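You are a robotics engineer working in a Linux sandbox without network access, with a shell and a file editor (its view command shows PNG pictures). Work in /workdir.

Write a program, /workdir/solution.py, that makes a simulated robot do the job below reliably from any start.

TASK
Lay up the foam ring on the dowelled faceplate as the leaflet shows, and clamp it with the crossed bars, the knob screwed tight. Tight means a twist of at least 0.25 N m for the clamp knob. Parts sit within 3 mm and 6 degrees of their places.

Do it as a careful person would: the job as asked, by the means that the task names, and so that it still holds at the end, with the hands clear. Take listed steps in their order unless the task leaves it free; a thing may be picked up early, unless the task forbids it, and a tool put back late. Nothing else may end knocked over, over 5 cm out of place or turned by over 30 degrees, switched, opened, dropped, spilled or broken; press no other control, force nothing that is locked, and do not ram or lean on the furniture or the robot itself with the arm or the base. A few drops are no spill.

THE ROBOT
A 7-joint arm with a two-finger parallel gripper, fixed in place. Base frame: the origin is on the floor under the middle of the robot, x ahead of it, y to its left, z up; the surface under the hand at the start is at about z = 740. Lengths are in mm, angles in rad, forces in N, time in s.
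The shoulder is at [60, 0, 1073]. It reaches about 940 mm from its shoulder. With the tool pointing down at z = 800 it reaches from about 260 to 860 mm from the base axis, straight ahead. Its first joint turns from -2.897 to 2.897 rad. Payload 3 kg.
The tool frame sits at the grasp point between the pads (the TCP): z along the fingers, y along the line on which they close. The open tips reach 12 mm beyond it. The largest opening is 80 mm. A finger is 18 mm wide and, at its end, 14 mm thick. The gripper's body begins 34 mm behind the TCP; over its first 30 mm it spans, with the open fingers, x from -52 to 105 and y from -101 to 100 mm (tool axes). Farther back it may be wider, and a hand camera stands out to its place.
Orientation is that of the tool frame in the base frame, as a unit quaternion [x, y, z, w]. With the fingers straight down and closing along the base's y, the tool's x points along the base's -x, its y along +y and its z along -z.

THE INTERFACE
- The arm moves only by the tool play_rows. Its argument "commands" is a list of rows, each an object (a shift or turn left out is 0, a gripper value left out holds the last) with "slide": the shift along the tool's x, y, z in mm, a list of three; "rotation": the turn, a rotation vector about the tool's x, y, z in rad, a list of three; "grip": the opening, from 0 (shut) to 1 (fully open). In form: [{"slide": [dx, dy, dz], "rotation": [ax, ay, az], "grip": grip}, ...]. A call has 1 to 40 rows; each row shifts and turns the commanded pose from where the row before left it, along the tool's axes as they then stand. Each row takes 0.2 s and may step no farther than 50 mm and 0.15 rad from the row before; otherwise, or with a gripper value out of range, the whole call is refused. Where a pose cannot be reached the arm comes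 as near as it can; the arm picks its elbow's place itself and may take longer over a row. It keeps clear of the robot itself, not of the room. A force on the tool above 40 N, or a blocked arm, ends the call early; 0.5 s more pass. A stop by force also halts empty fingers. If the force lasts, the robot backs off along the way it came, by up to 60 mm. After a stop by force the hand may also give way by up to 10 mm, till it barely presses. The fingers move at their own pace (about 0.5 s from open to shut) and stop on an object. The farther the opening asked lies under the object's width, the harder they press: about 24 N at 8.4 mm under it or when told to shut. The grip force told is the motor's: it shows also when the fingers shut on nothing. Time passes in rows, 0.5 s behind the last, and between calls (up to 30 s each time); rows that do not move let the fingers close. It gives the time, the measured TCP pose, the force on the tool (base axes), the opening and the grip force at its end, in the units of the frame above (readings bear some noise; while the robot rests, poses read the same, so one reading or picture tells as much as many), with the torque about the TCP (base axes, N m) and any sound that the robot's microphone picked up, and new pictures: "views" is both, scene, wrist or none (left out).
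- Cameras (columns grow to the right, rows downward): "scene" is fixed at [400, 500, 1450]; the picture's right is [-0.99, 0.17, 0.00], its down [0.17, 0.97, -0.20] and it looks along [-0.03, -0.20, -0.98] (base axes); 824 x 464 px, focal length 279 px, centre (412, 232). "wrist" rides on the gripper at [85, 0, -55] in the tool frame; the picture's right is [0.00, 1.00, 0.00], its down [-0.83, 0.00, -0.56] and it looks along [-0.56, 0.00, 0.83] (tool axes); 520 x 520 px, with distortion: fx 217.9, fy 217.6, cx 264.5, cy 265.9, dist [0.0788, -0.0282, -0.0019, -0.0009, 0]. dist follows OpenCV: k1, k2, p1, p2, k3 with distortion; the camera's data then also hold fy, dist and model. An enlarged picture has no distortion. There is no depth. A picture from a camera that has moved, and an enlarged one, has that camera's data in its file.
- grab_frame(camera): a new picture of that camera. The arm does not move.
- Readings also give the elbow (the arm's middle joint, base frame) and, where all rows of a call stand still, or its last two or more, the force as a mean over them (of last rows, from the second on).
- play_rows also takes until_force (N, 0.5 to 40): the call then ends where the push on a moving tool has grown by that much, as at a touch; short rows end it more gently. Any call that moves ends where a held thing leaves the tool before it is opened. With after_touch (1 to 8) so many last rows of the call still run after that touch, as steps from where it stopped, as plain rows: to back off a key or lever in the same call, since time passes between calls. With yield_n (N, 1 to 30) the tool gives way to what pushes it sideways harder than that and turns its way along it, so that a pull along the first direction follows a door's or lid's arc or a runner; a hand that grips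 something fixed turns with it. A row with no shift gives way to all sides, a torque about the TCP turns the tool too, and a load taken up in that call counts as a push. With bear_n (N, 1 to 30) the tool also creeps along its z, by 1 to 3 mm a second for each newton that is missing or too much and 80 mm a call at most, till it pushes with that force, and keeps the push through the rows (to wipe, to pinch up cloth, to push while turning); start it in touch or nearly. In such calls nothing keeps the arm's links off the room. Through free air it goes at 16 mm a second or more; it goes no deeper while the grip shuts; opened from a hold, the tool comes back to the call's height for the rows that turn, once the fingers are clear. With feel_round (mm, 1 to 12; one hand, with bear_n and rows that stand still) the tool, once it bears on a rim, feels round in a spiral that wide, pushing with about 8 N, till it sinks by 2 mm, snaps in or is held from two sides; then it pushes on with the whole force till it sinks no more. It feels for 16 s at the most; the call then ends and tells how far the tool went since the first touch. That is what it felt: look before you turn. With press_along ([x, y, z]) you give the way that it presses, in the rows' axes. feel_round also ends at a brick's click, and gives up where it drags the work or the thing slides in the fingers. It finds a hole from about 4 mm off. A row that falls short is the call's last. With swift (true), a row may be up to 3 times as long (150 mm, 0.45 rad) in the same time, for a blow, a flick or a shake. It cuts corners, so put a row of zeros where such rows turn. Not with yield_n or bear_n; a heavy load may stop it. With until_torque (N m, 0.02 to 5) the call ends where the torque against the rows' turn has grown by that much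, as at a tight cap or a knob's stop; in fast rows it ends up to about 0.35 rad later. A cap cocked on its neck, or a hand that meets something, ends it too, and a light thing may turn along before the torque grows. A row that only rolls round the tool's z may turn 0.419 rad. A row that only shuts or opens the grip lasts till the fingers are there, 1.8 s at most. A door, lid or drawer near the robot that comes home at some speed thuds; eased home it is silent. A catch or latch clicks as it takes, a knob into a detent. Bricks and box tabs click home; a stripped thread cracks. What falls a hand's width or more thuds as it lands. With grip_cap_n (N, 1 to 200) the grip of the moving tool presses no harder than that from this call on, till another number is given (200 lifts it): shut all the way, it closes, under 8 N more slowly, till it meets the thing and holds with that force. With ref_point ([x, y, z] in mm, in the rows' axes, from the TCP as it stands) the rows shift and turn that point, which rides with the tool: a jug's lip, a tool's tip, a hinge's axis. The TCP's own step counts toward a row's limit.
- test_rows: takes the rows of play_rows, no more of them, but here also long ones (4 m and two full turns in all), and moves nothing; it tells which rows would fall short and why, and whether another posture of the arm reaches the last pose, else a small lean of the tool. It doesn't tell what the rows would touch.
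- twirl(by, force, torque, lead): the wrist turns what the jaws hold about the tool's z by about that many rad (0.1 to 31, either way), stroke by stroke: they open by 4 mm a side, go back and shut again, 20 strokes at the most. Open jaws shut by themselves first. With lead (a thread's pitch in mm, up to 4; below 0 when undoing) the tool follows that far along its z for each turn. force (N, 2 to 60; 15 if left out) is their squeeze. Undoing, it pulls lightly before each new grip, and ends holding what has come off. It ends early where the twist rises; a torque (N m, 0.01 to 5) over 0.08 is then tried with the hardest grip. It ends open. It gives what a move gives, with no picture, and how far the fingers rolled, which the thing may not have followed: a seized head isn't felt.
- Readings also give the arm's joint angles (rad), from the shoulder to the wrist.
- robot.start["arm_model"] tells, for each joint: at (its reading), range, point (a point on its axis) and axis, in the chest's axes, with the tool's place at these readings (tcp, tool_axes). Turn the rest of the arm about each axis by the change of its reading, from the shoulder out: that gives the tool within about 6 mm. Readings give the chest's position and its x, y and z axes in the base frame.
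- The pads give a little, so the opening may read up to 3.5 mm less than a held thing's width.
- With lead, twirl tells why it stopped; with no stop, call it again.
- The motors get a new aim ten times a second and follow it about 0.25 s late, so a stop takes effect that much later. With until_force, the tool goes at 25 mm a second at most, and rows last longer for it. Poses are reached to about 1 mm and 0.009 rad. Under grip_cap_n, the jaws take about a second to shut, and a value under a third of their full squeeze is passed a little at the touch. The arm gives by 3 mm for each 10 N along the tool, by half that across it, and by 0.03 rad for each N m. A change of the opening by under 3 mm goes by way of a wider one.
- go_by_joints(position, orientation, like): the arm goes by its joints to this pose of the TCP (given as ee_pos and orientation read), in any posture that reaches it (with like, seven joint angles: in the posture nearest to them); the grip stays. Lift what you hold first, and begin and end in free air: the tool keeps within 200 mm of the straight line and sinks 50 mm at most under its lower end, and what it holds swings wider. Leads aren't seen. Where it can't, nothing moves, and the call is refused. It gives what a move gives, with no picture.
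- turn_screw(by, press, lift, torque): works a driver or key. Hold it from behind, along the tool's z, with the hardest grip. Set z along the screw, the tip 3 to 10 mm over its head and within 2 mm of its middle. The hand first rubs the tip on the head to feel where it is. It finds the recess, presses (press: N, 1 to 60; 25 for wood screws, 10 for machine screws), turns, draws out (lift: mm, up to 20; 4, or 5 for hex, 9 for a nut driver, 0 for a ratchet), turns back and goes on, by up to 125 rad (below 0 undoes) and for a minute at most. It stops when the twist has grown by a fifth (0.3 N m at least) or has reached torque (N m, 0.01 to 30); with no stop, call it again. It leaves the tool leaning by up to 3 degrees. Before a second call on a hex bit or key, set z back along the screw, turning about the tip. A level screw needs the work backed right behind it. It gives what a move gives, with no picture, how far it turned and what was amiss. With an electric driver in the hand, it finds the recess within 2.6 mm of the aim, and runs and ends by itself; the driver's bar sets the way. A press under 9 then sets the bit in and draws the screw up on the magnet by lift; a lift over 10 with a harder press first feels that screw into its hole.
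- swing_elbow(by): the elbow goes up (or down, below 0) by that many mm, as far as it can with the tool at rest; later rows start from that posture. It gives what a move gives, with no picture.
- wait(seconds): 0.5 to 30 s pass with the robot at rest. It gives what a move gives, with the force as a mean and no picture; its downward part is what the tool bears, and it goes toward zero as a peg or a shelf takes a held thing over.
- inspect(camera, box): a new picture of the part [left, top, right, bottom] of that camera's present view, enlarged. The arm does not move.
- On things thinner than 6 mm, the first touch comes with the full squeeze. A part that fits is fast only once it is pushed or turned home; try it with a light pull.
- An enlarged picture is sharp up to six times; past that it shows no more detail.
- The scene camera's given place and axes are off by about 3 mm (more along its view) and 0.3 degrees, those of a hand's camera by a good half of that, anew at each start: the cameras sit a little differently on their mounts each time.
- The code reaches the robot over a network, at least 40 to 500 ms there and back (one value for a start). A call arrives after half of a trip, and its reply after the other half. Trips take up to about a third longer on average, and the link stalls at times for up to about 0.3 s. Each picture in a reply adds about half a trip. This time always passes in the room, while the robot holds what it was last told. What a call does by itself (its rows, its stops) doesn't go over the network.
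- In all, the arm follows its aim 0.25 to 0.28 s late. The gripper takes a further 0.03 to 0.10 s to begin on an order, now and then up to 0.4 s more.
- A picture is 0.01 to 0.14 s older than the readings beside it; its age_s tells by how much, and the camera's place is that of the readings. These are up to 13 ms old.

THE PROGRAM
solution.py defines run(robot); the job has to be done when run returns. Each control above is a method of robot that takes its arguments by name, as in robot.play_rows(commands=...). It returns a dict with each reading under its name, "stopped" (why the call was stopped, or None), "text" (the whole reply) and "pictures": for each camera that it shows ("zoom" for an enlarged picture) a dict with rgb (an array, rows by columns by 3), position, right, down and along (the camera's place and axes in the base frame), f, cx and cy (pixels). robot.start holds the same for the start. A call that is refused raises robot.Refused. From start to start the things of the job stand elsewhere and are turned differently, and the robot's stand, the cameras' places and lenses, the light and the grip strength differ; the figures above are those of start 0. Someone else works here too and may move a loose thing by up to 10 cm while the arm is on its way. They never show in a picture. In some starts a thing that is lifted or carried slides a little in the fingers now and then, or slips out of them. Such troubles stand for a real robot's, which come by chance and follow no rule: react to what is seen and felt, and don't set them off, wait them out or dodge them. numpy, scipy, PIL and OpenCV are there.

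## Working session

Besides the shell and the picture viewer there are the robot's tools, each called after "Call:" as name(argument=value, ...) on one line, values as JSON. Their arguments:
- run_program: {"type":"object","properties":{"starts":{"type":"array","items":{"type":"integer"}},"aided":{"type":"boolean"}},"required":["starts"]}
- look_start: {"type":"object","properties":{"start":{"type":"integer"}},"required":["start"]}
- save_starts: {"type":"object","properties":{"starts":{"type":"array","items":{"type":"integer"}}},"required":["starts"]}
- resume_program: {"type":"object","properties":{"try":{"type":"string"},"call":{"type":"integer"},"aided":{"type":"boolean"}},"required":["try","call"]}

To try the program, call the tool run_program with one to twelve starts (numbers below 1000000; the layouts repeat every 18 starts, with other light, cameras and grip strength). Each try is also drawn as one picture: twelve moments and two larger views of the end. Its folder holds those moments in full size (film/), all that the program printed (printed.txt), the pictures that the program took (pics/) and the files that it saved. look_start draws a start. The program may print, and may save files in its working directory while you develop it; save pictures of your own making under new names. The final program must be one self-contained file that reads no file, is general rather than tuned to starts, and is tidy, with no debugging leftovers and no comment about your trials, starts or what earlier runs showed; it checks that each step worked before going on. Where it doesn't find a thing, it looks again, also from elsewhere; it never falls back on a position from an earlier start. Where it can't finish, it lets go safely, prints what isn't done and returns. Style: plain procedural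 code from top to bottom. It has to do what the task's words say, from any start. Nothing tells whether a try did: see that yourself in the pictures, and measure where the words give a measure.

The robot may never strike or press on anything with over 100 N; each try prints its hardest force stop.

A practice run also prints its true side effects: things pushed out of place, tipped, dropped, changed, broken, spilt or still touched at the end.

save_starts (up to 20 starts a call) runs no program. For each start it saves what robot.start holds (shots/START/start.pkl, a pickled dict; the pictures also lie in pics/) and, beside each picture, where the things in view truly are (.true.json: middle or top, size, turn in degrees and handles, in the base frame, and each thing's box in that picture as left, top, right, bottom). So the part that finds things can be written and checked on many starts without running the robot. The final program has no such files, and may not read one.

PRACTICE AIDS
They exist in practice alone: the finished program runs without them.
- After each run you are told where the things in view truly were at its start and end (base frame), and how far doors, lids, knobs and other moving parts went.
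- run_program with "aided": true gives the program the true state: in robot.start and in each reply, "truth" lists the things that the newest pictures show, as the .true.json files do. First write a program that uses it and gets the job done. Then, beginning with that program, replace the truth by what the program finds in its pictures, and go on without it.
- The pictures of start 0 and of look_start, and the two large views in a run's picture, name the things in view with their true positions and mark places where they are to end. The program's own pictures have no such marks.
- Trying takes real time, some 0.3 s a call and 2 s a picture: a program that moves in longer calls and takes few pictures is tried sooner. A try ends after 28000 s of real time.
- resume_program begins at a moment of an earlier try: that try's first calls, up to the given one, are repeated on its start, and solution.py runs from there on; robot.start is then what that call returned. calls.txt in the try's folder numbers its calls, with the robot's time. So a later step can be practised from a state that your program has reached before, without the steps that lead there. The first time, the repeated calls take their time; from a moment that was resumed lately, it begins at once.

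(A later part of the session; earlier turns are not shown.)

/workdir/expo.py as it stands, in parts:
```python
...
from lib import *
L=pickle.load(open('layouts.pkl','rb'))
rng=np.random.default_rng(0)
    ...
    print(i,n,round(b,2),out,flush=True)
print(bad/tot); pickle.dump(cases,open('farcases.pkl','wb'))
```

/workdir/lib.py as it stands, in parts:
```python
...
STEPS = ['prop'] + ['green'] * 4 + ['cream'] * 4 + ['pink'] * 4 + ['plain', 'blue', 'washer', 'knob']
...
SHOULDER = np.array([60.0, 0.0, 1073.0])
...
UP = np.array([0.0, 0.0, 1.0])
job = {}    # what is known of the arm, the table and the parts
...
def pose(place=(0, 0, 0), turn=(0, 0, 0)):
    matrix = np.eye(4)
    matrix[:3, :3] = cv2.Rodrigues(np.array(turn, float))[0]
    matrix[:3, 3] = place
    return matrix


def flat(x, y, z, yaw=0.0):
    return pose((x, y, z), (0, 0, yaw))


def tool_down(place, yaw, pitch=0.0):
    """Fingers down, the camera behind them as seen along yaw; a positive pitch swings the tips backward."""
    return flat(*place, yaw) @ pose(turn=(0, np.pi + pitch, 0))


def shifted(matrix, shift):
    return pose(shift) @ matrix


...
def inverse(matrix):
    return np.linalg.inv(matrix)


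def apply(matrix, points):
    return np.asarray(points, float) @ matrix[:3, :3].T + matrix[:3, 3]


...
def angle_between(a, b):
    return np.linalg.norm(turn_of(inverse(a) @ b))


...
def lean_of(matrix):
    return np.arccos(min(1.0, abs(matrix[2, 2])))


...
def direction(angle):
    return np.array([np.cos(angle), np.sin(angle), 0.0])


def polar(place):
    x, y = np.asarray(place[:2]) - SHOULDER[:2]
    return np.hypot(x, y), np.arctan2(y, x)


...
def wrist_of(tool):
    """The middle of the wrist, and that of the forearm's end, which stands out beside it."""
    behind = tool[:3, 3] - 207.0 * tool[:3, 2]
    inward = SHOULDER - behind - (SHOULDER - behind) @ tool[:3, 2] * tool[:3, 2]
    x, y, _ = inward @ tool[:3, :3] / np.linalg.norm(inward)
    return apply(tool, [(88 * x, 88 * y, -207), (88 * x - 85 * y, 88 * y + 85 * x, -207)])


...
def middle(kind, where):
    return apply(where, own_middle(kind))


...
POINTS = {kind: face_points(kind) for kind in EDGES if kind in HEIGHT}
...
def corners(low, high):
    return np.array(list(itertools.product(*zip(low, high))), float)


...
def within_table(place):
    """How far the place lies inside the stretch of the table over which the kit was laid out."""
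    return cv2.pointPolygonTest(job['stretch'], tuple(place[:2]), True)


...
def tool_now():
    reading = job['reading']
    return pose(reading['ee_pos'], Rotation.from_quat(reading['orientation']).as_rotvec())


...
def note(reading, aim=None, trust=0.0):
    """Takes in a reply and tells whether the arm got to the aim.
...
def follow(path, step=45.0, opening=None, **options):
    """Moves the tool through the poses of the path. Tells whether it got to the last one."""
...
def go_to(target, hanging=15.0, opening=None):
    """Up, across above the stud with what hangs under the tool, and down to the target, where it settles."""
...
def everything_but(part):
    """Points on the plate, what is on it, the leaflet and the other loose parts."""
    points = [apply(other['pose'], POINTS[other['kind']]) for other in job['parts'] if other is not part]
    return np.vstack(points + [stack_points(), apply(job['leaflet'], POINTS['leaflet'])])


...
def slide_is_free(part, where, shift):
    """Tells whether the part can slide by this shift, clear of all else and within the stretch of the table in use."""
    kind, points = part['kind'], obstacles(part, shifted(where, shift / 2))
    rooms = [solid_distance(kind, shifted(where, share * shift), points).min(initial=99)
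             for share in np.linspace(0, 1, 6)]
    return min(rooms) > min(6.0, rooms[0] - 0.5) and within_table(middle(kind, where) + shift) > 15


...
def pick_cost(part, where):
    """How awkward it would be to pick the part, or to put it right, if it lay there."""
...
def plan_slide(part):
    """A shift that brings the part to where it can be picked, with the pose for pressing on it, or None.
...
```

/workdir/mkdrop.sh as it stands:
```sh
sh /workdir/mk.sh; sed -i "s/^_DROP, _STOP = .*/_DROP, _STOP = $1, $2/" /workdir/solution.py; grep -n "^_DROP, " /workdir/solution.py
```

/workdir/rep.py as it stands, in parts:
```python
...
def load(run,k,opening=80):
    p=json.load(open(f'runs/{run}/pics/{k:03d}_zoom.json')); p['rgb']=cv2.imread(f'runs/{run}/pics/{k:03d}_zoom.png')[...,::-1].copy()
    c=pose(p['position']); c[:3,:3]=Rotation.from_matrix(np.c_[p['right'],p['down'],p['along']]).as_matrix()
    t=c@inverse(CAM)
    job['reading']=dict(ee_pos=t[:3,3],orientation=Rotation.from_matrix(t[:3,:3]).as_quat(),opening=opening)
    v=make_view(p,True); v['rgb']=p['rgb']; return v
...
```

Call:
run_program(starts=[156,12])

```text
start 156: the program ran to its end; ended at 25 s after 24 calls; force stops 0; side effects: none; picture: runs/057_start156/film.png
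truly, at the start (base frame, mm): green foam segment middle [488.0, -336.0, 752.0], turned -91.0 degrees; green foam segment middle [580.0, -532.0, 752.0], turned -88.0 degrees; green foam segment middle [-47.0, -354.0, 752.0], turned 90.0 degrees; green foam segment middle [136.0, -522.0, 752.0], turned 88.0 degrees; cream foam segment middle [593.0, -353.0, 752.0], turned -96.0 degrees; cream foam segment middle [662.0, -535.0, 752.0], turned -92.0 degrees; cream foam segment middle [129.0, -321.0, 752.0], turned 92.0 degrees; cream foam segment middle [40.0, -535.0, 752.0], turned 89.0 degrees; pink foam segment middle [825.0, -405.0, 752.0], turned -86.0 degrees; pink foam segment middle [496.0, -535.0, 752.0], turned -92.0 degrees; pink foam segment middle [41.0, -345.0, 752.0], turned 91.0 degrees; pink foam segment middle [-51.0, -576.0, 752.0], turned -77.0 degrees; centre prop middle [413.0, -650.0, 777.0], turned 174.0 degrees; plain clamp bar middle [743.0, -471.0, 750.0], turned -88.0 degrees; blue clamp bar middle [-200.0, -404.0, 750.0], turned -164.0 degrees; thick washer middle [397.0, -583.0, 745.0], turned 106.0 degrees
truly, at the end (base frame, mm): green foam segment middle [488.0, -336.0, 752.0], turned -91.0 degrees; green foam segment middle [580.0, -532.0, 752.0], turned -88.0 degrees; green foam segment middle [-47.0, -354.0, 752.0], turned 90.0 degrees; green foam segment middle [136.0, -522.0, 752.0], turned 88.0 degrees; cream foam segment middle [593.0, -353.0, 752.0], turned -96.0 degrees; cream foam segment middle [662.0, -535.0, 752.0], turned -92.0 degrees; cream foam segment middle [129.0, -321.0, 752.0], turned 92.0 degrees; cream foam segment middle [40.0, -535.0, 752.0], turned 89.0 degrees; pink foam segment middle [825.0, -405.0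, 752.0], turned -86.0 degrees; pink foam segment middle [496.0, -535.0, 752.0], turned -92.0 degrees; pink foam segment middle [41.0, -345.0, 752.0], turned 91.0 degrees; pink foam segment middle [-51.0, -576.0, 752.0], turned -77.0 degrees; centre prop middle [413.0, -650.0, 777.0], turned 174.0 degrees; plain clamp bar middle [743.0, -471.0, 750.0], turned -88.0 degrees; blue clamp bar middle [-200.0, -404.0, 750.0], turned -164.0 degrees; thick washer middle [397.0, -583.0, 745.0], turned 106.0 degrees
start [ 0.99 -0.39 -0.22 -1.41 -0.25  0.82]
['stopped', 'text', '0.99 times; it has an f, cx and cy of its own', 'pictures'] 0.99 times; it has an f, cx and cy of its own
0 [ 0.79  0.1   0.09 -1.09 -0.17  0.66] [ 0.79  0.1   0.09 -1.09 -0.17  0.66] [ 388.4 -273.3 1067.2] 0.038
0 [ 0.79  0.11  0.09 -1.14 -0.17  0.63] [ 0.79  0.11  0.09 -1.14 -0.17  0.63] [ 388.4 -273.3 1067.2] 0.026
   rows [ 0.79  0.11  0.09 -1.14 -0.17  0.63] [ 388.4 -273.3 1067.2]
1 [ 1.01 -0.3   0.12  0.96  0.19  0.71] [ 1.01 -0.3   0.12  0.96  0.19  0.71] [ 419.2 -292.6 1057.8] 0.034
1 [ 1.01 -0.41  0.02  1.    0.19  0.78] [ 1.01 -0.41  0.02  1.    0.19  0.78] [ 419.2 -292.7 1057.9] 0.044
   rows [ 1.01 -0.41  0.12 -0.95  0.2   0.78] [ 419.2 -292.7 1057.9]
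2 [ 0.79 -0.21  0.09  1.12 -0.17  0.72] [ 0.79 -0.21  0.09  1.12 -0.17  0.72] [ 448.5 -313.1 1047.6] 0.026
2 [ 0.79 -0.22 -0.01  1.04 -0.17  0.81] [ 0.79 -0.22 -0.01  1.04 -0.17  0.81] [ 448.5 -313.1 1047.7] 0.043
   rows [ 0.8  -0.11  0.09 -0.88 -0.08  0.72] [ 448.5 -313.1 1047.6]
3 [ 0.92 -0.13 -0.07 -0.9   0.33  0.93] [ 0.92 -0.13 -0.07 -0.9   0.33  0.93] [ 478.1 -332.8 1038.5] 0.054
3 [ 0.92 -0.12 -0.07 -1.02  0.33  0.94] [ 0.92 -0.12 -0.07 -1.02  0.33  0.94] [ 478.1 -332.8 1038.5] 0.028
   rows [ 0.92 -0.13 -0.07 -0.97  0.33  0.94] [ 478.1 -332.8 1038.5]
4 [ 1.1  -0.08 -0.2   0.65 -0.    0.69] [ 1.1  -0.08 -0.2   0.65 -0.    0.69] [ 508.2 -352.1 1027.2] 0.039
4 [ 1.1  -0.09 -0.21  0.62 -0.08  0.73] [ 1.1  -0.09 -0.21  0.62 -0.08  0.73] [ 508.2 -352.1 1027.2] 0.026
   rows [ 1.1   0.02 -0.1  -1.35 -0.    0.69] [ 508.2 -352.1 1027.2]
5 [ 1.2  -0.29 -0.01  0.54 -0.08  0.82] [ 1.2  -0.29 -0.01  0.54 -0.08  0.82] [ 538.  -372.9 1017.2] 0.031
5 [ 1.2  -0.3  -0.01  0.59 -0.08  0.87] [ 1.2  -0.3  -0.01  0.59 -0.08  0.87] [ 538.  -372.9 1017.2] 0.028
   rows [ 1.1  -0.29  0.   -1.46  0.06  0.87] [ 538.  -372.9 1017.2]

start 12: the program ran to its end; ended at 19 s after 24 calls; force stops 0; side effects: none; picture: runs/057_start12/film.png
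truly, at the start (base frame, mm): green foam segment middle [488.0, -336.0, 752.0], turned -91.0 degrees; green foam segment middle [580.0, -532.0, 752.0], turned -88.0 degrees; green foam segment middle [-47.0, -354.0, 752.0], turned 90.0 degrees; green foam segment middle [136.0, -522.0, 752.0], turned 88.0 degrees; cream foam segment middle [593.0, -353.0, 752.0], turned -96.0 degrees; cream foam segment middle [662.0, -535.0, 752.0], turned -92.0 degrees; cream foam segment middle [129.0, -321.0, 752.0], turned 92.0 degrees; cream foam segment middle [40.0, -535.0, 752.0], turned 89.0 degrees; pink foam segment middle [825.0, -405.0, 752.0], turned -86.0 degrees; pink foam segment middle [496.0, -535.0, 752.0], turned -92.0 degrees; pink foam segment middle [41.0, -345.0, 752.0], turned 91.0 degrees; pink foam segment middle [-51.0, -576.0, 752.0], turned -77.0 degrees; centre prop middle [413.0, -650.0, 777.0], turned 174.0 degrees; plain clamp bar middle [743.0, -471.0, 750.0], turned -88.0 degrees; blue clamp bar middle [-200.0, -404.0, 750.0], turned -164.0 degrees; thick washer middle [397.0, -583.0, 745.0], turned 106.0 degrees
truly, at the end (base frame, mm): green foam segment middle [488.0, -336.0, 752.0], turned -91.0 degrees; green foam segment middle [580.0, -532.0, 752.0], turned -88.0 degrees; green foam segment middle [-47.0, -354.0, 752.0], turned 90.0 degrees; green foam segment middle [136.0, -522.0, 752.0], turned 88.0 degrees; cream foam segment middle [593.0, -353.0, 752.0], turned -96.0 degrees; cream foam segment middle [662.0, -535.0, 752.0], turned -92.0 degrees; cream foam segment middle [129.0, -321.0, 752.0], turned 92.0 degrees; cream foam segment middle [40.0, -535.0, 752.0], turned 89.0 degrees; pink foam segment middle [825.0, -405.0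, 752.0], turned -86.0 degrees; pink foam segment middle [496.0, -535.0, 752.0], turned -92.0 degrees; pink foam segment middle [41.0, -345.0, 752.0], turned 91.0 degrees; pink foam segment middle [-51.0, -576.0, 752.0], turned -77.0 degrees; centre prop middle [413.0, -650.0, 777.0], turned 174.0 degrees; plain clamp bar middle [743.0, -471.0, 750.0], turned -88.0 degrees; blue clamp bar middle [-200.0, -404.0, 750.0], turned -164.0 degrees; thick washer middle [397.0, -583.0, 745.0], turned 106.0 degrees
start [ 0.53  0.52 -0.46  0.07  0.5   2.09]
['stopped', 'text', '0.99 times; it has an f, cx and cy of its own', 'pictures'] 0.99 times; it has an f, cx and cy of its own
0 [ 0.53  0.5  -0.25  0.32  0.56  2.13] [ 0.53  0.5  -0.25  0.32  0.56  2.13] [ 330.7 -176.9 1058.2] 0.033
0 [ 0.53  0.5  -0.26  0.32  0.47  2.13] [ 0.53  0.5  -0.26  0.32  0.47  2.13] [ 330.7 -176.9 1058.2] 0.042
   rows [ 0.43  0.41 -0.25  0.28  0.56  2.11] [ 330.7 -176.9 1058.2]
1 [ 0.54  0.23 -0.14 -0.07  0.69  2.01] [ 0.54  0.23 -0.14 -0.07  0.69  2.01] [ 359.8 -197.6 1050. ] 0.038
1 [ 0.54  0.23 -0.14 -0.1   0.69  2.1 ] [ 0.54  0.23 -0.14 -0.1   0.69  2.1 ] [ 359.8 -197.6 1050. ] 0.043
   rows [ 0.54  0.23 -0.13 -0.14  0.78  2.08] [ 359.8 -197.6 1050. ]
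2 [ 0.74  0.32 -0.24  0.14  0.69  2.08] [ 0.74  0.32 -0.24  0.14  0.69  2.08] [ 389.9 -217.5 1039.8] 0.023
2 [ 0.74  0.32 -0.34  0.1   0.69  2.05] [ 0.74  0.32 -0.34  0.1   0.69  2.05] [ 389.9 -217.5 1039.9] 0.022
   rows [ 0.74  0.32 -0.23  0.1   0.78  2.05] [ 389.9 -217.5 1039.8]
3 [ 0.43  0.33 -0.55  0.05  0.56  2.  ] [ 0.43  0.33 -0.55  0.05  0.56  2.  ] [ 418.2 -236.9 1029.2] 0.052
3 [ 0.42  0.32 -0.56  0.1   0.42  2.05] [ 0.42  0.32 -0.56  0.1   0.42  2.05] [ 418.2 -236.9 1029.2] 0.024
   rows [ 0.43  0.32 -0.46  0.02  0.47  2.09] [ 418.2 -236.9 1029.2]
4 [ 0.33  0.21 -0.45  0.31  0.61  2.01] [ 0.33  0.21 -0.45  0.31  0.61  2.01] [ 448.2 -257.  1018.7] 0.051
4 [ 0.43  0.21 -0.45  0.31  0.61  2.06] [ 0.43  0.21 -0.45  0.31  0.61  2.06] [ 448.1 -257.  1018.7] 0.036
   rows [ 0.44  0.21 -0.44  0.28  0.69  2.11] [ 448.1 -257.  1018.7]
5 [ 0.63  0.25 -0.26 -0.01  0.47  1.75] [ 0.63  0.25 -0.26 -0.01  0.47  1.75] [ 478.7 -276.6 1009.3] 0.036
5 [ 0.63  0.25 -0.36 -0.01  0.47  1.8 ] [ 0.63  0.25 -0.36 -0.01  0.47  1.8 ] [ 478.7 -276.6 1009.4] 0.025
   rows [ 0.53  0.25 -0.25 -0.09  0.56  1.84] [ 478.7 -276.6 1009.3]
```

```bash
cd /workdir; cp final_v3.py solution.py; cat > hs3.py <<'E'
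import pickle,re,numpy as np
rows=pickle.load(open('hs.pkl','rb'))
out={}
for r in rows:
    if r[2] not in ('prop','washer','knob') or r[0][:3]<'033': continue
    L=open(f'runs/{r[0]}/log.txt').read().split('\n')
    i=next(j for j,l in enumerate(L) if f'VIEW {r[1]} bring' in l)
    n=0;res='?'
    for l in L[i+1:]:
        if 'creep False' in l: n+=1
        if 'lower_onto_pins' in l: res='T' if 'pins True' in l else 'F'; break
        if 'VIEW' in l: break
    out.setdefault(r[2],[]).append((round(r[3],1),round(r[4],1),n,res))
for k,v in out.items(): print(k,' '.join(f'{a}:{n}{res if res!="T" else ""}' for a,c,n,res in sorted(v)))
E
python3 hs3.py
```

```text
prop -1.6:0 -1.5:0 -1.1:0 -1.1:0 -1.0:0 -0.7:1 -0.7:0 -0.6:0 -0.5:0 -0.4:0 -0.4:0 -0.3:0 -0.3:0 -0.3:1 -0.1:5F -0.1:0 0.0:0 0.1:0 0.2:0 0.3:1 0.3:0 0.3:0 0.5:0 0.6:0 0.6:0 0.6:0 0.6:0 0.6:0 0.7:1 0.7:0 1.0:0 1.0:0 1.0:0 1.2:0 1.2:0 1.2:2 1.2:3 1.3:0 1.3:1 1.4:0 1.4:1 1.5:0 1.5:0 1.6:2 1.9:1 1.9:0 1.9:0 2.1:0 2.3:0 3.1:0
washer -1.1:0 -0.9:2 -0.7:2 -0.5:1 -0.4:0 -0.4:3 0.1:0 0.7:3 0.7:0 0.7:1 1.0:0 1.0:0 1.0:0 1.0:3 1.1:0 1.1:0 1.2:0 1.4:0 1.5:1 1.5:1 1.5:0 1.8:2 2.0:0 2.6:0 2.9:5F 3.2:3 3.7:0?
knob -0.8:2 -0.2:1? -0.2:1? -0.2:1? -0.1:0 -0.1:1 -0.1:1? -0.1:1? 0.2:1? 0.2:1? 0.2:1? 0.4:1? 0.4:1? 0.4:1? 0.5:1? 0.5:1? 0.5:1? 0.5:3 0.6:1? 0.6:1? 0.6:1 0.6:1? 0.7:1? 0.7:1? 0.7:1? 0.7:1? 0.7:1? 0.9:1? 0.9:1? 1.0:1? 1.0:1 1.1:0 1.5:1? 1.5:4 1.5:2 1.5:1? 1.8:1?
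```

```bash
cd /workdir; grep -h "SLID" runs/*/log.txt | cut -c13-130 | sort -k3,3 | head -70
```

```text
fit_held SLID blue shift [ 0.07 -0.09  0.69] turn [-0.   -4.67 -0.35] met 0.73
fit_held SLID blue shift [ 0.09 -0.21 -0.35] turn [-0.78  1.   -0.08] met 0.94
fit_held SLID blue shift [ 0.4  -0.24  0.23] turn [-0.1  -2.78  0.35] met 0.66
fit_held SLID blue shift [-0.02 -0.54  0.68] turn [-0.79 -4.89  0.03] met 0.79
fit_held SLID blue shift [-0.34 -0.3  -0.22] turn [-0.68  5.72 -0.38] met 0.86
fit_held SLID blue shift [-0.81  0.54  0.03] turn [-0.06 -3.13 -0.05] met 0.86
fit_held SLID blue shift [-1.27  0.37  1.64] turn [-0.07 -0.42 -0.07] met 0.92
fit_held SLID blue shift [-1.74 -0.    1.55] turn [ 0.12 -7.57 -0.12] met 0.93
fit_held SLID blue shift [-12.86  -0.3    1.63] turn [ 0.75  0.78 -0.11] met 0.89
fit_held SLID blue shift [-2.81 -0.17  0.95] turn [ 0.13 -0.33  0.55] met 0.82
fit_held SLID blue shift [0.21 0.49 0.26] turn [-0.01 -2.49 -0.07] met 0.77
fit_held SLID cream shift [ 0.23 -0.75  2.9 ] turn [ 0.14 -0.97  0.66] met 0.98
fit_held SLID cream shift [ 0.9   1.2  -0.33] turn [-0.11 -0.04 -2.59] met 0.91
fit_held SLID cream shift [ 0.92 -0.68  3.16] turn [-0.19 -0.44  0.  ] met 0.99
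fit_held SLID cream shift [ 1.04 -0.75  4.08] turn [-0.   -0.5   0.79] met 1.00
fit_held SLID cream shift [ 3.32 -1.9   1.29] turn [ 0.15 -5.08 -4.55] met 0.99
fit_held SLID cream shift [-0.02 -1.8   5.78] turn [-0.39 -0.43  0.51] met 0.99
fit_held SLID cream shift [-0.49 -1.13 -0.13] turn [-0.16  4.87 -0.96] met 1.00
fit_held SLID cream shift [-0.51  0.66  3.67] turn [ 0.3  -0.43 -0.1 ] met 0.99
fit_held SLID cream shift [-0.61  1.02  7.3 ] turn [-0.01 -3.64  0.77] met 0.99
fit_held SLID cream shift [-0.61 -1.06  6.5 ] turn [ 0.01 -0.19  0.42] met 1.00
fit_held SLID cream shift [-0.75 -1.3   2.98] turn [ 0.03 -0.01  0.25] met 0.98
fit_held SLID cream shift [-1.08  0.99  5.14] turn [-0.1   0.12  1.07] met 0.72
fit_held SLID cream shift [-1.31 -0.54 -0.02] turn [-0.12 -0.04  2.23] met 0.99
fit_held SLID cream shift [-1.44 -0.62  5.31] turn [ 0.28  0.1  -0.37] met 0.99
fit_held SLID cream shift [-4.67 -0.16  1.29] turn [-0.14 -0.69  0.23] met 0.97
fit_held SLID cream shift [0.23 1.   0.3 ] turn [-0.12 -4.7  -0.67] met 1.00
fit_held SLID cream shift [0.27 0.72 5.38] turn [ 0.18 -0.8   0.58] met 0.99
fit_held SLID cream shift [0.3  0.69 2.65] turn [-0.39 -0.27 -0.15] met 0.98
fit_held SLID cream shift [0.73 0.96 6.85] turn [ 0.14 -0.47 -0.39] met 0.98
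fit_held SLID green shift [ 0.13  1.31 12.49] turn [-0.26  0.3  -0.03] met 0.97
fit_held SLID green shift [ 0.7  -0.41  2.83] turn [0.08 0.09 0.38] met 0.98
fit_held SLID green shift [ 0.87 -1.79  5.72] turn [-0.1  -0.02  0.1 ] met 0.92
fit_held SLID green shift [ 1.12 -1.04 -0.37] turn [-0.12 -1.27 -2.86] met 1.00
fit_held SLID green shift [ 1.4  -0.32 -0.03] turn [ 0.17 -0.73  2.42] met 1.00
fit_held SLID green shift [ 1.8  -0.72  0.72] turn [-0.12 -0.97  3.41] met 1.00
fit_held SLID green shift [ 3.07 -0.27  1.87] turn [ 0.2  -0.2   2.17] met 0.98
fit_held SLID green shift [ 3.22 -0.23  2.84] turn [-0.61 -0.85  3.51] met 0.92
fit_held SLID green shift [ 4.29 -0.94  1.73] turn [-0.14 -0.34 -4.39] met 0.99
fit_held SLID green shift [ 9.66 -0.37  0.15] turn [ 0.02 -0.16 -6.28] met 0.99
fit_held SLID green shift [-0.21  0.12  4.65] turn [-0.17 -0.13 -0.06] met 0.94
fit_held SLID green shift [-0.38  0.76  0.55] turn [-0.45 -0.34  3.02] met 0.98
fit_held SLID green shift [-0.6   1.98 -0.44] turn [-0.39 -0.42 -1.05] met 1.00
fit_held SLID green shift [-0.91 -1.21  6.47] turn [-0.18 -0.06  0.05] met 0.96
fit_held SLID green shift [-1.03  0.67  0.17] turn [-0.45  0.07 -1.95] met 0.85
fit_held SLID green shift [-1.05 -0.97  0.89] turn [-0.21 -0.17  2.03] met 0.77
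fit_held SLID green shift [-1.23 -0.01  3.66] turn [-0.41 -0.04 -0.13] met 0.98
fit_held SLID green shift [-2.29 -0.18  0.43] turn [ 0.09 -0.08  2.71] met 0.99
fit_held SLID green shift [0.45 0.23 3.87] turn [ 0.07 -0.05 -0.06] met 0.98
fit_held SLID green shift [2.63 0.31 0.49] turn [-0.48 -1.94 -4.33] met 0.93
fit_held SLID green shift [3.55 0.06 4.99] turn [-0.29 -8.03  3.26] met 0.99
fit_held SLID pink shift [ 0.2  -0.31  6.88] turn [ 0.05 -0.35  0.37] met 0.97
fit_held SLID pink shift [ 0.96  1.07 11.  ] turn [ 0.1  -0.32 -0.75] met 0.95
fit_held SLID pink shift [ 1.01 -0.65  6.95] turn [ 0.19 -0.22  0.01] met 0.94
fit_held SLID pink shift [ 2.33 -0.23  0.39] turn [ 0.74  1.8  -2.68] met 0.99
fit_held SLID pink shift [-0.39 -0.93  5.09] turn [-0.07 -0.24 -0.74] met 0.93
fit_held SLID pink shift [-0.52  0.79  4.04] turn [ 0.02 -0.02  0.38] met 0.97
fit_held SLID pink shift [-0.53  0.88  5.19] turn [ 0.36 -1.52  2.73] met 0.94
fit_held SLID pink shift [-0.58 -0.3   2.99] turn [-0.5  -0.12  0.1 ] met 0.98
fit_held SLID pink shift [-0.65 -0.24  9.98] turn [ 0.26 -0.01  0.36] met 0.79
fit_held SLID pink shift [-1.   -0.61  6.41] turn [-0.22 -0.25  0.26] met 0.95
fit_held SLID pink shift [-1.36 -1.    8.21] turn [-0.22 -0.21  0.17] met 0.99
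fit_held SLID pink shift [-1.82  1.8   0.44] turn [-0.68 -0.18 -0.35] met 0.93
fit_held SLID pink shift [-2.6  -0.03  1.85] turn [0.52 3.91 2.3 ] met 0.97
fit_held SLID pink shift [-3.51 -0.43  4.71] turn [0.21 0.36 4.06] met 1.00
fit_held SLID pink shift [-3.64 -0.31 -0.02] turn [-0.21  4.46  1.26] met 0.98
fit_held SLID pink shift [-3.81 -0.58  2.04] turn [ 0.22  0.23 -3.9 ] met 1.00
fit_held SLID pink shift [-4.6  -0.11  2.25] turn [-0.41  0.42 -2.92] met 0.97
fit_held SLID pink shift [-8.55 -0.13  0.28] turn [ 0.2  -0.21  6.12] met 0.99
fit_held SLID pink shift [0.29 0.5  0.11] turn [ 0.81  1.53 -1.94] met 0.99
```

```bash
cd /workdir; cp -r src src_bak13; cat > expo2.py <<'E'
import pickle,sys,time,numpy as np,lib
from lib import *
L=pickle.load(open('layouts.pkl','rb'))
cases=pickle.load(open('farcases.pkl','rb'))
nb=0
for i,j,where in cases:
    plate,parts=L[i]
    job.update(table=740.,plate=plate,leaflet=plate@flat(285,0,-21),placed=[],blocked=[],parts=[dict(kind=k,pose=p,failures=0) for k,p in parts])
    points = apply(inverse(job['leaflet']), everything_but(None))
    low, high = points.min(0), points.max(0) * (0, 1, 0)
    job['stretch'] = cv2.convexHull(apply(job['leaflet'], corners(low, high))[:, :2].astype(np.float32))
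    p=job['parts'][j]; kind=p['kind']; p0=p['pose']; p['pose']=where
    job['parts']=[q for q in job['parts'] if STEPS.index(q['kind'])>STEPS.index(kind) or q is p]
    near=min(polar(x)[0] for x in apply(where,POINTS[kind]))
    t=time.time(); s=plan_slide(p); t=time.time()-t
    sh=[d*direction(a) for d in (15,28,45,70,100,140) for a in np.arange(16)*np.pi/8]
    fr=[x for x in sh if slide_is_free(p,where,x)]
    if s is None:
        nb+=1
        ok=[x for x in fr if pick_cost(p,shifted(where,x))<np.inf]
        print(i,kind,'r %.0f near %.0f'%(polar(middle(kind,where))[0],near),'free',len(fr),'pickable',len(ok),'inside %.0f'%within_table(middle(kind,where)),'leaflet x %.0f y %.0f'%tuple(apply(inverse(job['leaflet']),middle(kind,where))[:2]),'%.1fs'%t)
    elif len(sys.argv)>1: print('   ok',i,kind,'r %.0f near %.0f'%(polar(middle(kind,where))[0],near),'d %.0f lean %.2f'%(np.linalg.norm(s[0]),lean_of(s[1])),'%.1fs'%t)
print(nb,len(cases))
E
python3 expo2.py
```

```text
0 prop r 805 near 788 free 0 pickable 0 inside -51 leaflet x 51 y 145 0.1s
0 plain r 917 near 856 free 29 pickable 8 inside -9 leaflet x -235 y 562 0.3s
0 plain r 957 near 899 free 8 pickable 3 inside -58 leaflet x -244 y 611 0.1s
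0 plain r 920 near 865 free 13 pickable 7 inside -39 leaflet x -291 y 591 0.2s
0 plain r 909 near 857 free 12 pickable 7 inside -41 leaflet x -329 y 594 0.2s
2 pink r 932 near 895 free 19 pickable 2 inside -20 leaflet x -264 y 602 0.2s
2 pink r 942 near 906 free 13 pickable 2 inside -48 leaflet x -295 y 630 0.2s
2 pink r 922 near 888 free 13 pickable 4 inside -46 leaflet x -338 y 628 0.2s
2 pink r 911 near 872 free 34 pickable 2 inside 14 leaflet x -247 y 568 0.3s
3 pink r 906 near 860 free 36 pickable 2 inside 26 leaflet x -210 y 516 0.3s
3 pink r 916 near 872 free 21 pickable 6 inside -5 leaflet x -255 y 546 0.3s
3 pink r 931 near 888 free 13 pickable 4 inside -29 leaflet x -277 y 570 0.2s
3 pink r 927 near 885 free 12 pickable 6 inside -36 leaflet x -308 y 577 0.2s
3 pink r 928 near 888 free 10 pickable 5 inside -49 leaflet x -351 y 591 0.2s
3 plain r 935 near 877 free 63 pickable 4 inside 34 leaflet x -128 y 507 0.3s
4 cream r 952 near 899 free 27 pickable 8 inside -6 leaflet x 6 y 396 0.4s
4 cream r 957 near 905 free 46 pickable 7 inside 25 leaflet x -25 y 434 0.5s
4 cream r 975 near 924 free 47 pickable 5 inside 32 leaflet x -44 y 476 0.4s
4 cream r 958 near 907 free 42 pickable 5 inside 17 leaflet x -91 y 491 0.4s
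4 cream r 908 near 857 free 56 pickable 9 inside 53 leaflet x -125 y 455 0.6s
4 cream r 908 near 854 free 40 pickable 20 inside 12 leaflet x -12 y 350 0.7s
5 cream r 917 near 858 free 57 pickable 24 inside 29 leaflet x -29 y 416 0.9s
5 cream r 905 near 851 free 71 pickable 24 inside 82 leaflet x -100 y 468 0.9s
5 pink r 913 near 862 free 22 pickable 4 inside -7 leaflet x -208 y 557 0.3s
5 pink r 908 near 862 free 11 pickable 6 inside -49 leaflet x -292 y 599 0.3s
6 green r 937 near 871 free 18 pickable 6 inside -18 leaflet x -111 y 598 0.3s
6 green r 925 near 862 free 12 pickable 5 inside -35 leaflet x -156 y 615 0.3s
7 cream r 901 near 853 free 78 pickable 21 inside 67 leaflet x -67 y 438 0.9s
7 cream r 906 near 859 free 78 pickable 19 inside 88 leaflet x -104 y 474 0.9s
7 cream r 928 near 882 free 66 pickable 11 inside 49 leaflet x -122 y 513 0.7s
7 plain r 916 near 856 free 24 pickable 9 inside -16 leaflet x -264 y 578 0.3s
7 plain r 906 near 853 free 14 pickable 8 inside -35 leaflet x -339 y 597 0.2s
8 cream r 905 near 851 free 65 pickable 24 inside 51 leaflet x -51 y 371 0.9s
8 cream r 944 near 891 free 58 pickable 10 inside 49 leaflet x -49 y 420 0.6s
8 plain r 913 near 872 free 67 pickable 4 inside 38 leaflet x -184 y 476 0.3s
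8 plain r 961 near 921 free 29 pickable 0 inside -8 leaflet x -170 y 523 0.1s
8 plain r 959 near 924 free 18 pickable 0 inside -29 leaflet x -212 y 544 0.1s
8 plain r 955 near 924 free 13 pickable 0 inside -44 leaflet x -251 y 558 0.1s
8 plain r 934 near 907 free 13 pickable 1 inside -40 leaflet x -296 y 555 0.1s
8 plain r 889 near 863 free 32 pickable 6 inside -1 leaflet x -319 y 516 0.2s
9 blue r 929 near 892 free 42 pickable 1 inside 12 leaflet x -173 y -573 0.2s
9 blue r 932 near 891 free 65 pickable 1 inside 39 leaflet x -141 y -546 0.2s
9 blue r 914 near 886 free 18 pickable 2 inside -29 leaflet x -245 y -615 0.1s
9 blue r 941 near 909 free 20 pickable 0 inside -26 leaflet x -198 y -611 0.1s
9 washer r 831 near 815 free 0 pickable 0 inside -28 leaflet x 28 y 104 0.1s
9 washer r 849 near 833 free 0 pickable 0 inside -45 leaflet x 45 y 151 0.0s
9 washer r 840 near 824 free 7 pickable 6 inside -27 leaflet x 27 y 243 0.1s
10 prop r 889 near 872 free 2 pickable 2 inside -46 leaflet x 46 y 236 0.1s
11 plain r 938 near 913 free 28 pickable 0 inside -5 leaflet x -118 y 547 0.1s
11 plain r 930 near 910 free 20 pickable 1 inside -25 leaflet x -161 y 567 0.1s
11 plain r 894 near 875 free 29 pickable 4 inside -7 leaflet x -202 y 550 0.2s
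11 plain r 894 near 867 free 70 pickable 6 inside 44 leaflet x -124 y 498 0.3s
12 pink r 936 near 889 free 8 pickable 6 inside -50 leaflet x -300 y 592 0.2s
12 pink r 905 near 858 free 10 pickable 8 inside -31 leaflet x -333 y 573 0.2s
12 pink r 901 near 851 free 34 pickable 5 inside 26 leaflet x -234 y 516 0.3s
12 pink r 922 near 873 free 16 pickable 4 inside -6 leaflet x -245 y 547 0.2s
12 pink r 929 near 881 free 10 pickable 5 inside -27 leaflet x -270 y 569 0.2s
14 cream r 916 near 863 free 41 pickable 4 inside 29 leaflet x -186 y 522 0.3s
14 cream r 948 near 895 free 19 pickable 4 inside -12 leaflet x -193 y 563 0.2s
14 cream r 964 near 912 free 10 pickable 4 inside -44 leaflet x -221 y 596 0.2s
14 cream r 944 near 893 free 10 pickable 6 inside -42 leaflet x -263 y 594 0.2s
14 cream r 927 near 876 free 10 pickable 8 inside -40 leaflet x -303 y 591 0.3s
15 cream r 914 near 867 free 51 pickable 13 inside 37 leaflet x -37 y 419 0.6s
15 cream r 909 near 863 free 41 pickable 12 inside 19 leaflet x -74 y 444 0.5s
15 cream r 905 near 861 free 20 pickable 8 inside -7 leaflet x -113 y 470 0.3s
16 cream r 908 near 855 free 49 pickable 21 inside 77 leaflet x -77 y 384 0.7s
16 plain r 947 near 917 free 31 pickable 0 inside -4 leaflet x -184 y 506 0.1s
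16 plain r 959 near 932 free 17 pickable 0 inside -34 leaflet x -214 y 535 0.1s
16 plain r 933 near 910 free 20 pickable 1 inside -26 leaflet x -255 y 528 0.1s
16 plain r 907 near 887 free 22 pickable 3 inside -18 leaflet x -301 y 520 0.1s
16 plain r 896 near 860 free 81 pickable 8 inside 66 leaflet x -168 y 436 0.4s
16 plain r 939 near 904 free 55 pickable 1 inside 25 leaflet x -152 y 476 0.2s
17 washer r 799 near 783 free 5 pickable 5 inside -23 leaflet x 23 y 232 0.2s
73 73
```

```bash
cd /workdir; cat hook_slide.py; cat hook_knob.py; cat mkfirst.sh; cat lib.py > solution.py; cat >> solution.py <<'E'


def run(robot):
    np.set_printoptions(precision=2, suppress=True, linewidth=200)
    job.update(robot=robot, table=740.); note(robot.start)
    az=1.2
    def T(r,z=800): return tool_down(SHOULDER*(1,1,0)+r*direction(az)+z*UP, az+np.pi, 0.8) @ pose((9,0,-12))
    print(go_to(T(860),opening=0))
    for r in (880,890,895,900,904,908,912,916,920,900,880):
        ok=follow([T(r)]*3,4.0,until_force=4)
        print(r,ok,'wrist %.1f'%np.linalg.norm(wrist_of(T(r))[0]-SHOULDER),tool_now()[:3,3]-T(r)[:3,3],'%.3f'%angle_between(tool_now(),T(r)),job['reading']['force'],job['reading']['joint angles'],job['reading']['stopped'])
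E
```

```text
_lr = look_round
def look_round():
    _lr()
    for kind in ('knob', 'washer', 'prop', 'cream', 'pink', 'green', 'blue', 'knob', 'cream', 'plain', 'knob'):
        for part in [p for p in job['parts'] if p['kind'] == kind][:1]:
            where = part['pose']
            for angle in np.random.permutation(16) * np.pi / 8:
                shift = 28 * direction(angle)
                if slide_is_free(part, where, shift):
                    tool = plan_press(press_spots(kind, where), shift, obstacles(part, shifted(where, shift / 2)), 5)
                    if tool is not None:
                        m0 = middle(kind, where)
                        slide(part, shift, tool)
                        near = min((p for p in job['parts'] if p['kind'] == kind), key=lambda p: np.linalg.norm(middle(kind, p['pose']) - m0), default=None)
                        _say('RESULT', kind, shift, None if near is None else (middle(kind, near['pose']) - m0, round(float(tilt_of(kind, near['pose'])), 2)), 'lean %.2f' % lean_of(tool))
                        break
    return False

_stands = stands_on_stud
_n = [0]
def stands_on_stud(held):
    _n[0] += 1
    return _stands(held) and _n[0] >= 4
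STEPS[1:13] = []
sh /workdir/mkdrop.sh "$2" 99; sed -i "s/^_FIRST = None/_FIRST = '$1'/" /workdir/solution.py
```

Call:
run_program(starts=[158])

```text
start 158: the program ran to its end; ended at 37 s after 17 calls; force stops 0; side effects: none; picture: runs/058_start158/film.png
truly, at the start (base frame, mm): green foam segment middle [332.0, 441.0, 752.0], turned 8.0 degrees; green foam segment middle [635.0, 586.0, 752.0], turned 14.0 degrees; green foam segment middle [372.0, -192.0, 752.0], turned 172.0 degrees; green foam segment middle [523.0, 77.0, 752.0], turned -179.0 degrees; cream foam segment middle [349.0, 541.0, 752.0], turned 2.0 degrees; cream foam segment middle [442.0, 790.0, 752.0], turned 11.0 degrees; cream foam segment middle [346.0, 71.0, 752.0], turned -167.0 degrees; cream foam segment middle [535.0, -10.0, 752.0], turned 179.0 degrees; pink foam segment middle [346.0, 625.0, 752.0], turned 4.0 degrees; pink foam segment middle [545.0, 476.0, 752.0], turned -9.0 degrees; pink foam segment middle [357.0, -31.0, 752.0], turned -172.0 degrees; pink foam segment middle [598.0, -104.0, 752.0], turned 169.0 degrees; centre prop middle [674.0, 1.0, 777.0], turned 117.0 degrees; plain clamp bar middle [474.0, 694.0, 750.0], turned -1.0 degrees; blue clamp bar middle [598.0, -241.0, 750.0], turned -148.0 degrees; thick washer middle [602.0, 201.0, 745.0], turned -126.0 degrees
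truly, at the end (base frame, mm): green foam segment middle [332.0, 441.0, 752.0], turned 8.0 degrees; green foam segment middle [635.0, 586.0, 752.0], turned 14.0 degrees; green foam segment middle [372.0, -192.0, 752.0], turned 172.0 degrees; green foam segment middle [523.0, 77.0, 752.0], turned -179.0 degrees; cream foam segment middle [349.0, 541.0, 752.0], turned 2.0 degrees; cream foam segment middle [499.0, 827.0, 752.0], turned 8.0 degrees; cream foam segment middle [346.0, 71.0, 752.0], turned -167.0 degrees; cream foam segment middle [535.0, -10.0, 752.0], turned 179.0 degrees; pink foam segment middle [346.0, 625.0, 752.0], turned 4.0 degrees; pink foam segment middle [545.0, 476.0, 752.0], turned -9.0 degrees; pink foam segment middle [357.0, -31.0, 752.0], turned -172.0 degrees; pink foam segment middle [598.0, -104.0, 752.0], turned 169.0 degrees; centre prop middle [674.0, 1.0, 777.0], turned 117.0 degrees; plain clamp bar middle [474.0, 694.0, 750.0], turned -1.0 degrees; blue clamp bar middle [598.0, -241.0, 750.0], turned -148.0 degrees; thick washer middle [602.0, 201.0, 745.0], turned -126.0 degrees
True
880 True wrist 690.9 [-0.23 -0.82  0.78] 0.003 [0.1, -0.2, 1.3] [1.028, 1.292, 0.216, 0.981, -0.71, 0.106, -2.656] None
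890 True wrist 700.6 [-0.05 -0.74  0.58] 0.003 [-0.1, -0.7, -0.5] [1.025, 1.353, 0.264, 0.876, -0.689, 0.159, -2.721] None
895 True wrist 705.4 [-0.26 -1.1   1.08] 0.005 [-0.3, 0.4, -0.2] [1.021, 1.388, 0.298, 0.82, -0.675, 0.185, -2.772] None
900 True wrist 710.3 [-0.47 -0.36 -0.12] 0.005 [-0.2, -0.5, 1.0] [1.028, 1.435, 0.326, 0.738, -0.658, 0.222, -2.817] None
904 True wrist 714.2 [-0.82 -0.68 -0.62] 0.010 [0.0, -0.1, 0.8] [1.04, 1.477, 0.346, 0.665, -0.637, 0.251, -2.845] None
908 True wrist 718.0 [ 0.43 -0.81 -1.32] 0.006 [0.3, -0.2, 0.4] [1.065, 1.553, 0.374, 0.527, -0.6, 0.302, -2.918] None
912 True wrist 721.9 [-0.02 -3.44 -0.52] 0.005 [0.3, -0.3, 0.2] [1.114, 1.597, 0.293, 0.426, -0.435, 0.34, -3.007] None
916 True wrist 725.8 [-0.47 -7.07 -0.12] 0.005 [0.3, 0.2, -0.4] [1.182, 1.534, 0.045, 0.524, -0.072, 0.284, -3.121] None
920 False wrist 729.7 [ -1.72 -10.9    1.18] 0.005 [-1.3, 0.2, 0.4] [1.18, 1.522, 0.045, 0.543, -0.073, 0.276, -3.119] None
900 True wrist 710.3 [-0.17  0.54  0.68] 0.008 [-0.8, -0.6, 0.6] [1.18, 1.395, 0.031, 0.784, -0.084, 0.164, -3.084] None
880 True wrist 690.9 [-0.43  0.68  1.48] 0.002 [-0.1, -0.5, 1.2] [1.199, 1.264, 0.002, 1.03, -0.014, 0.051, -3.129] None
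```

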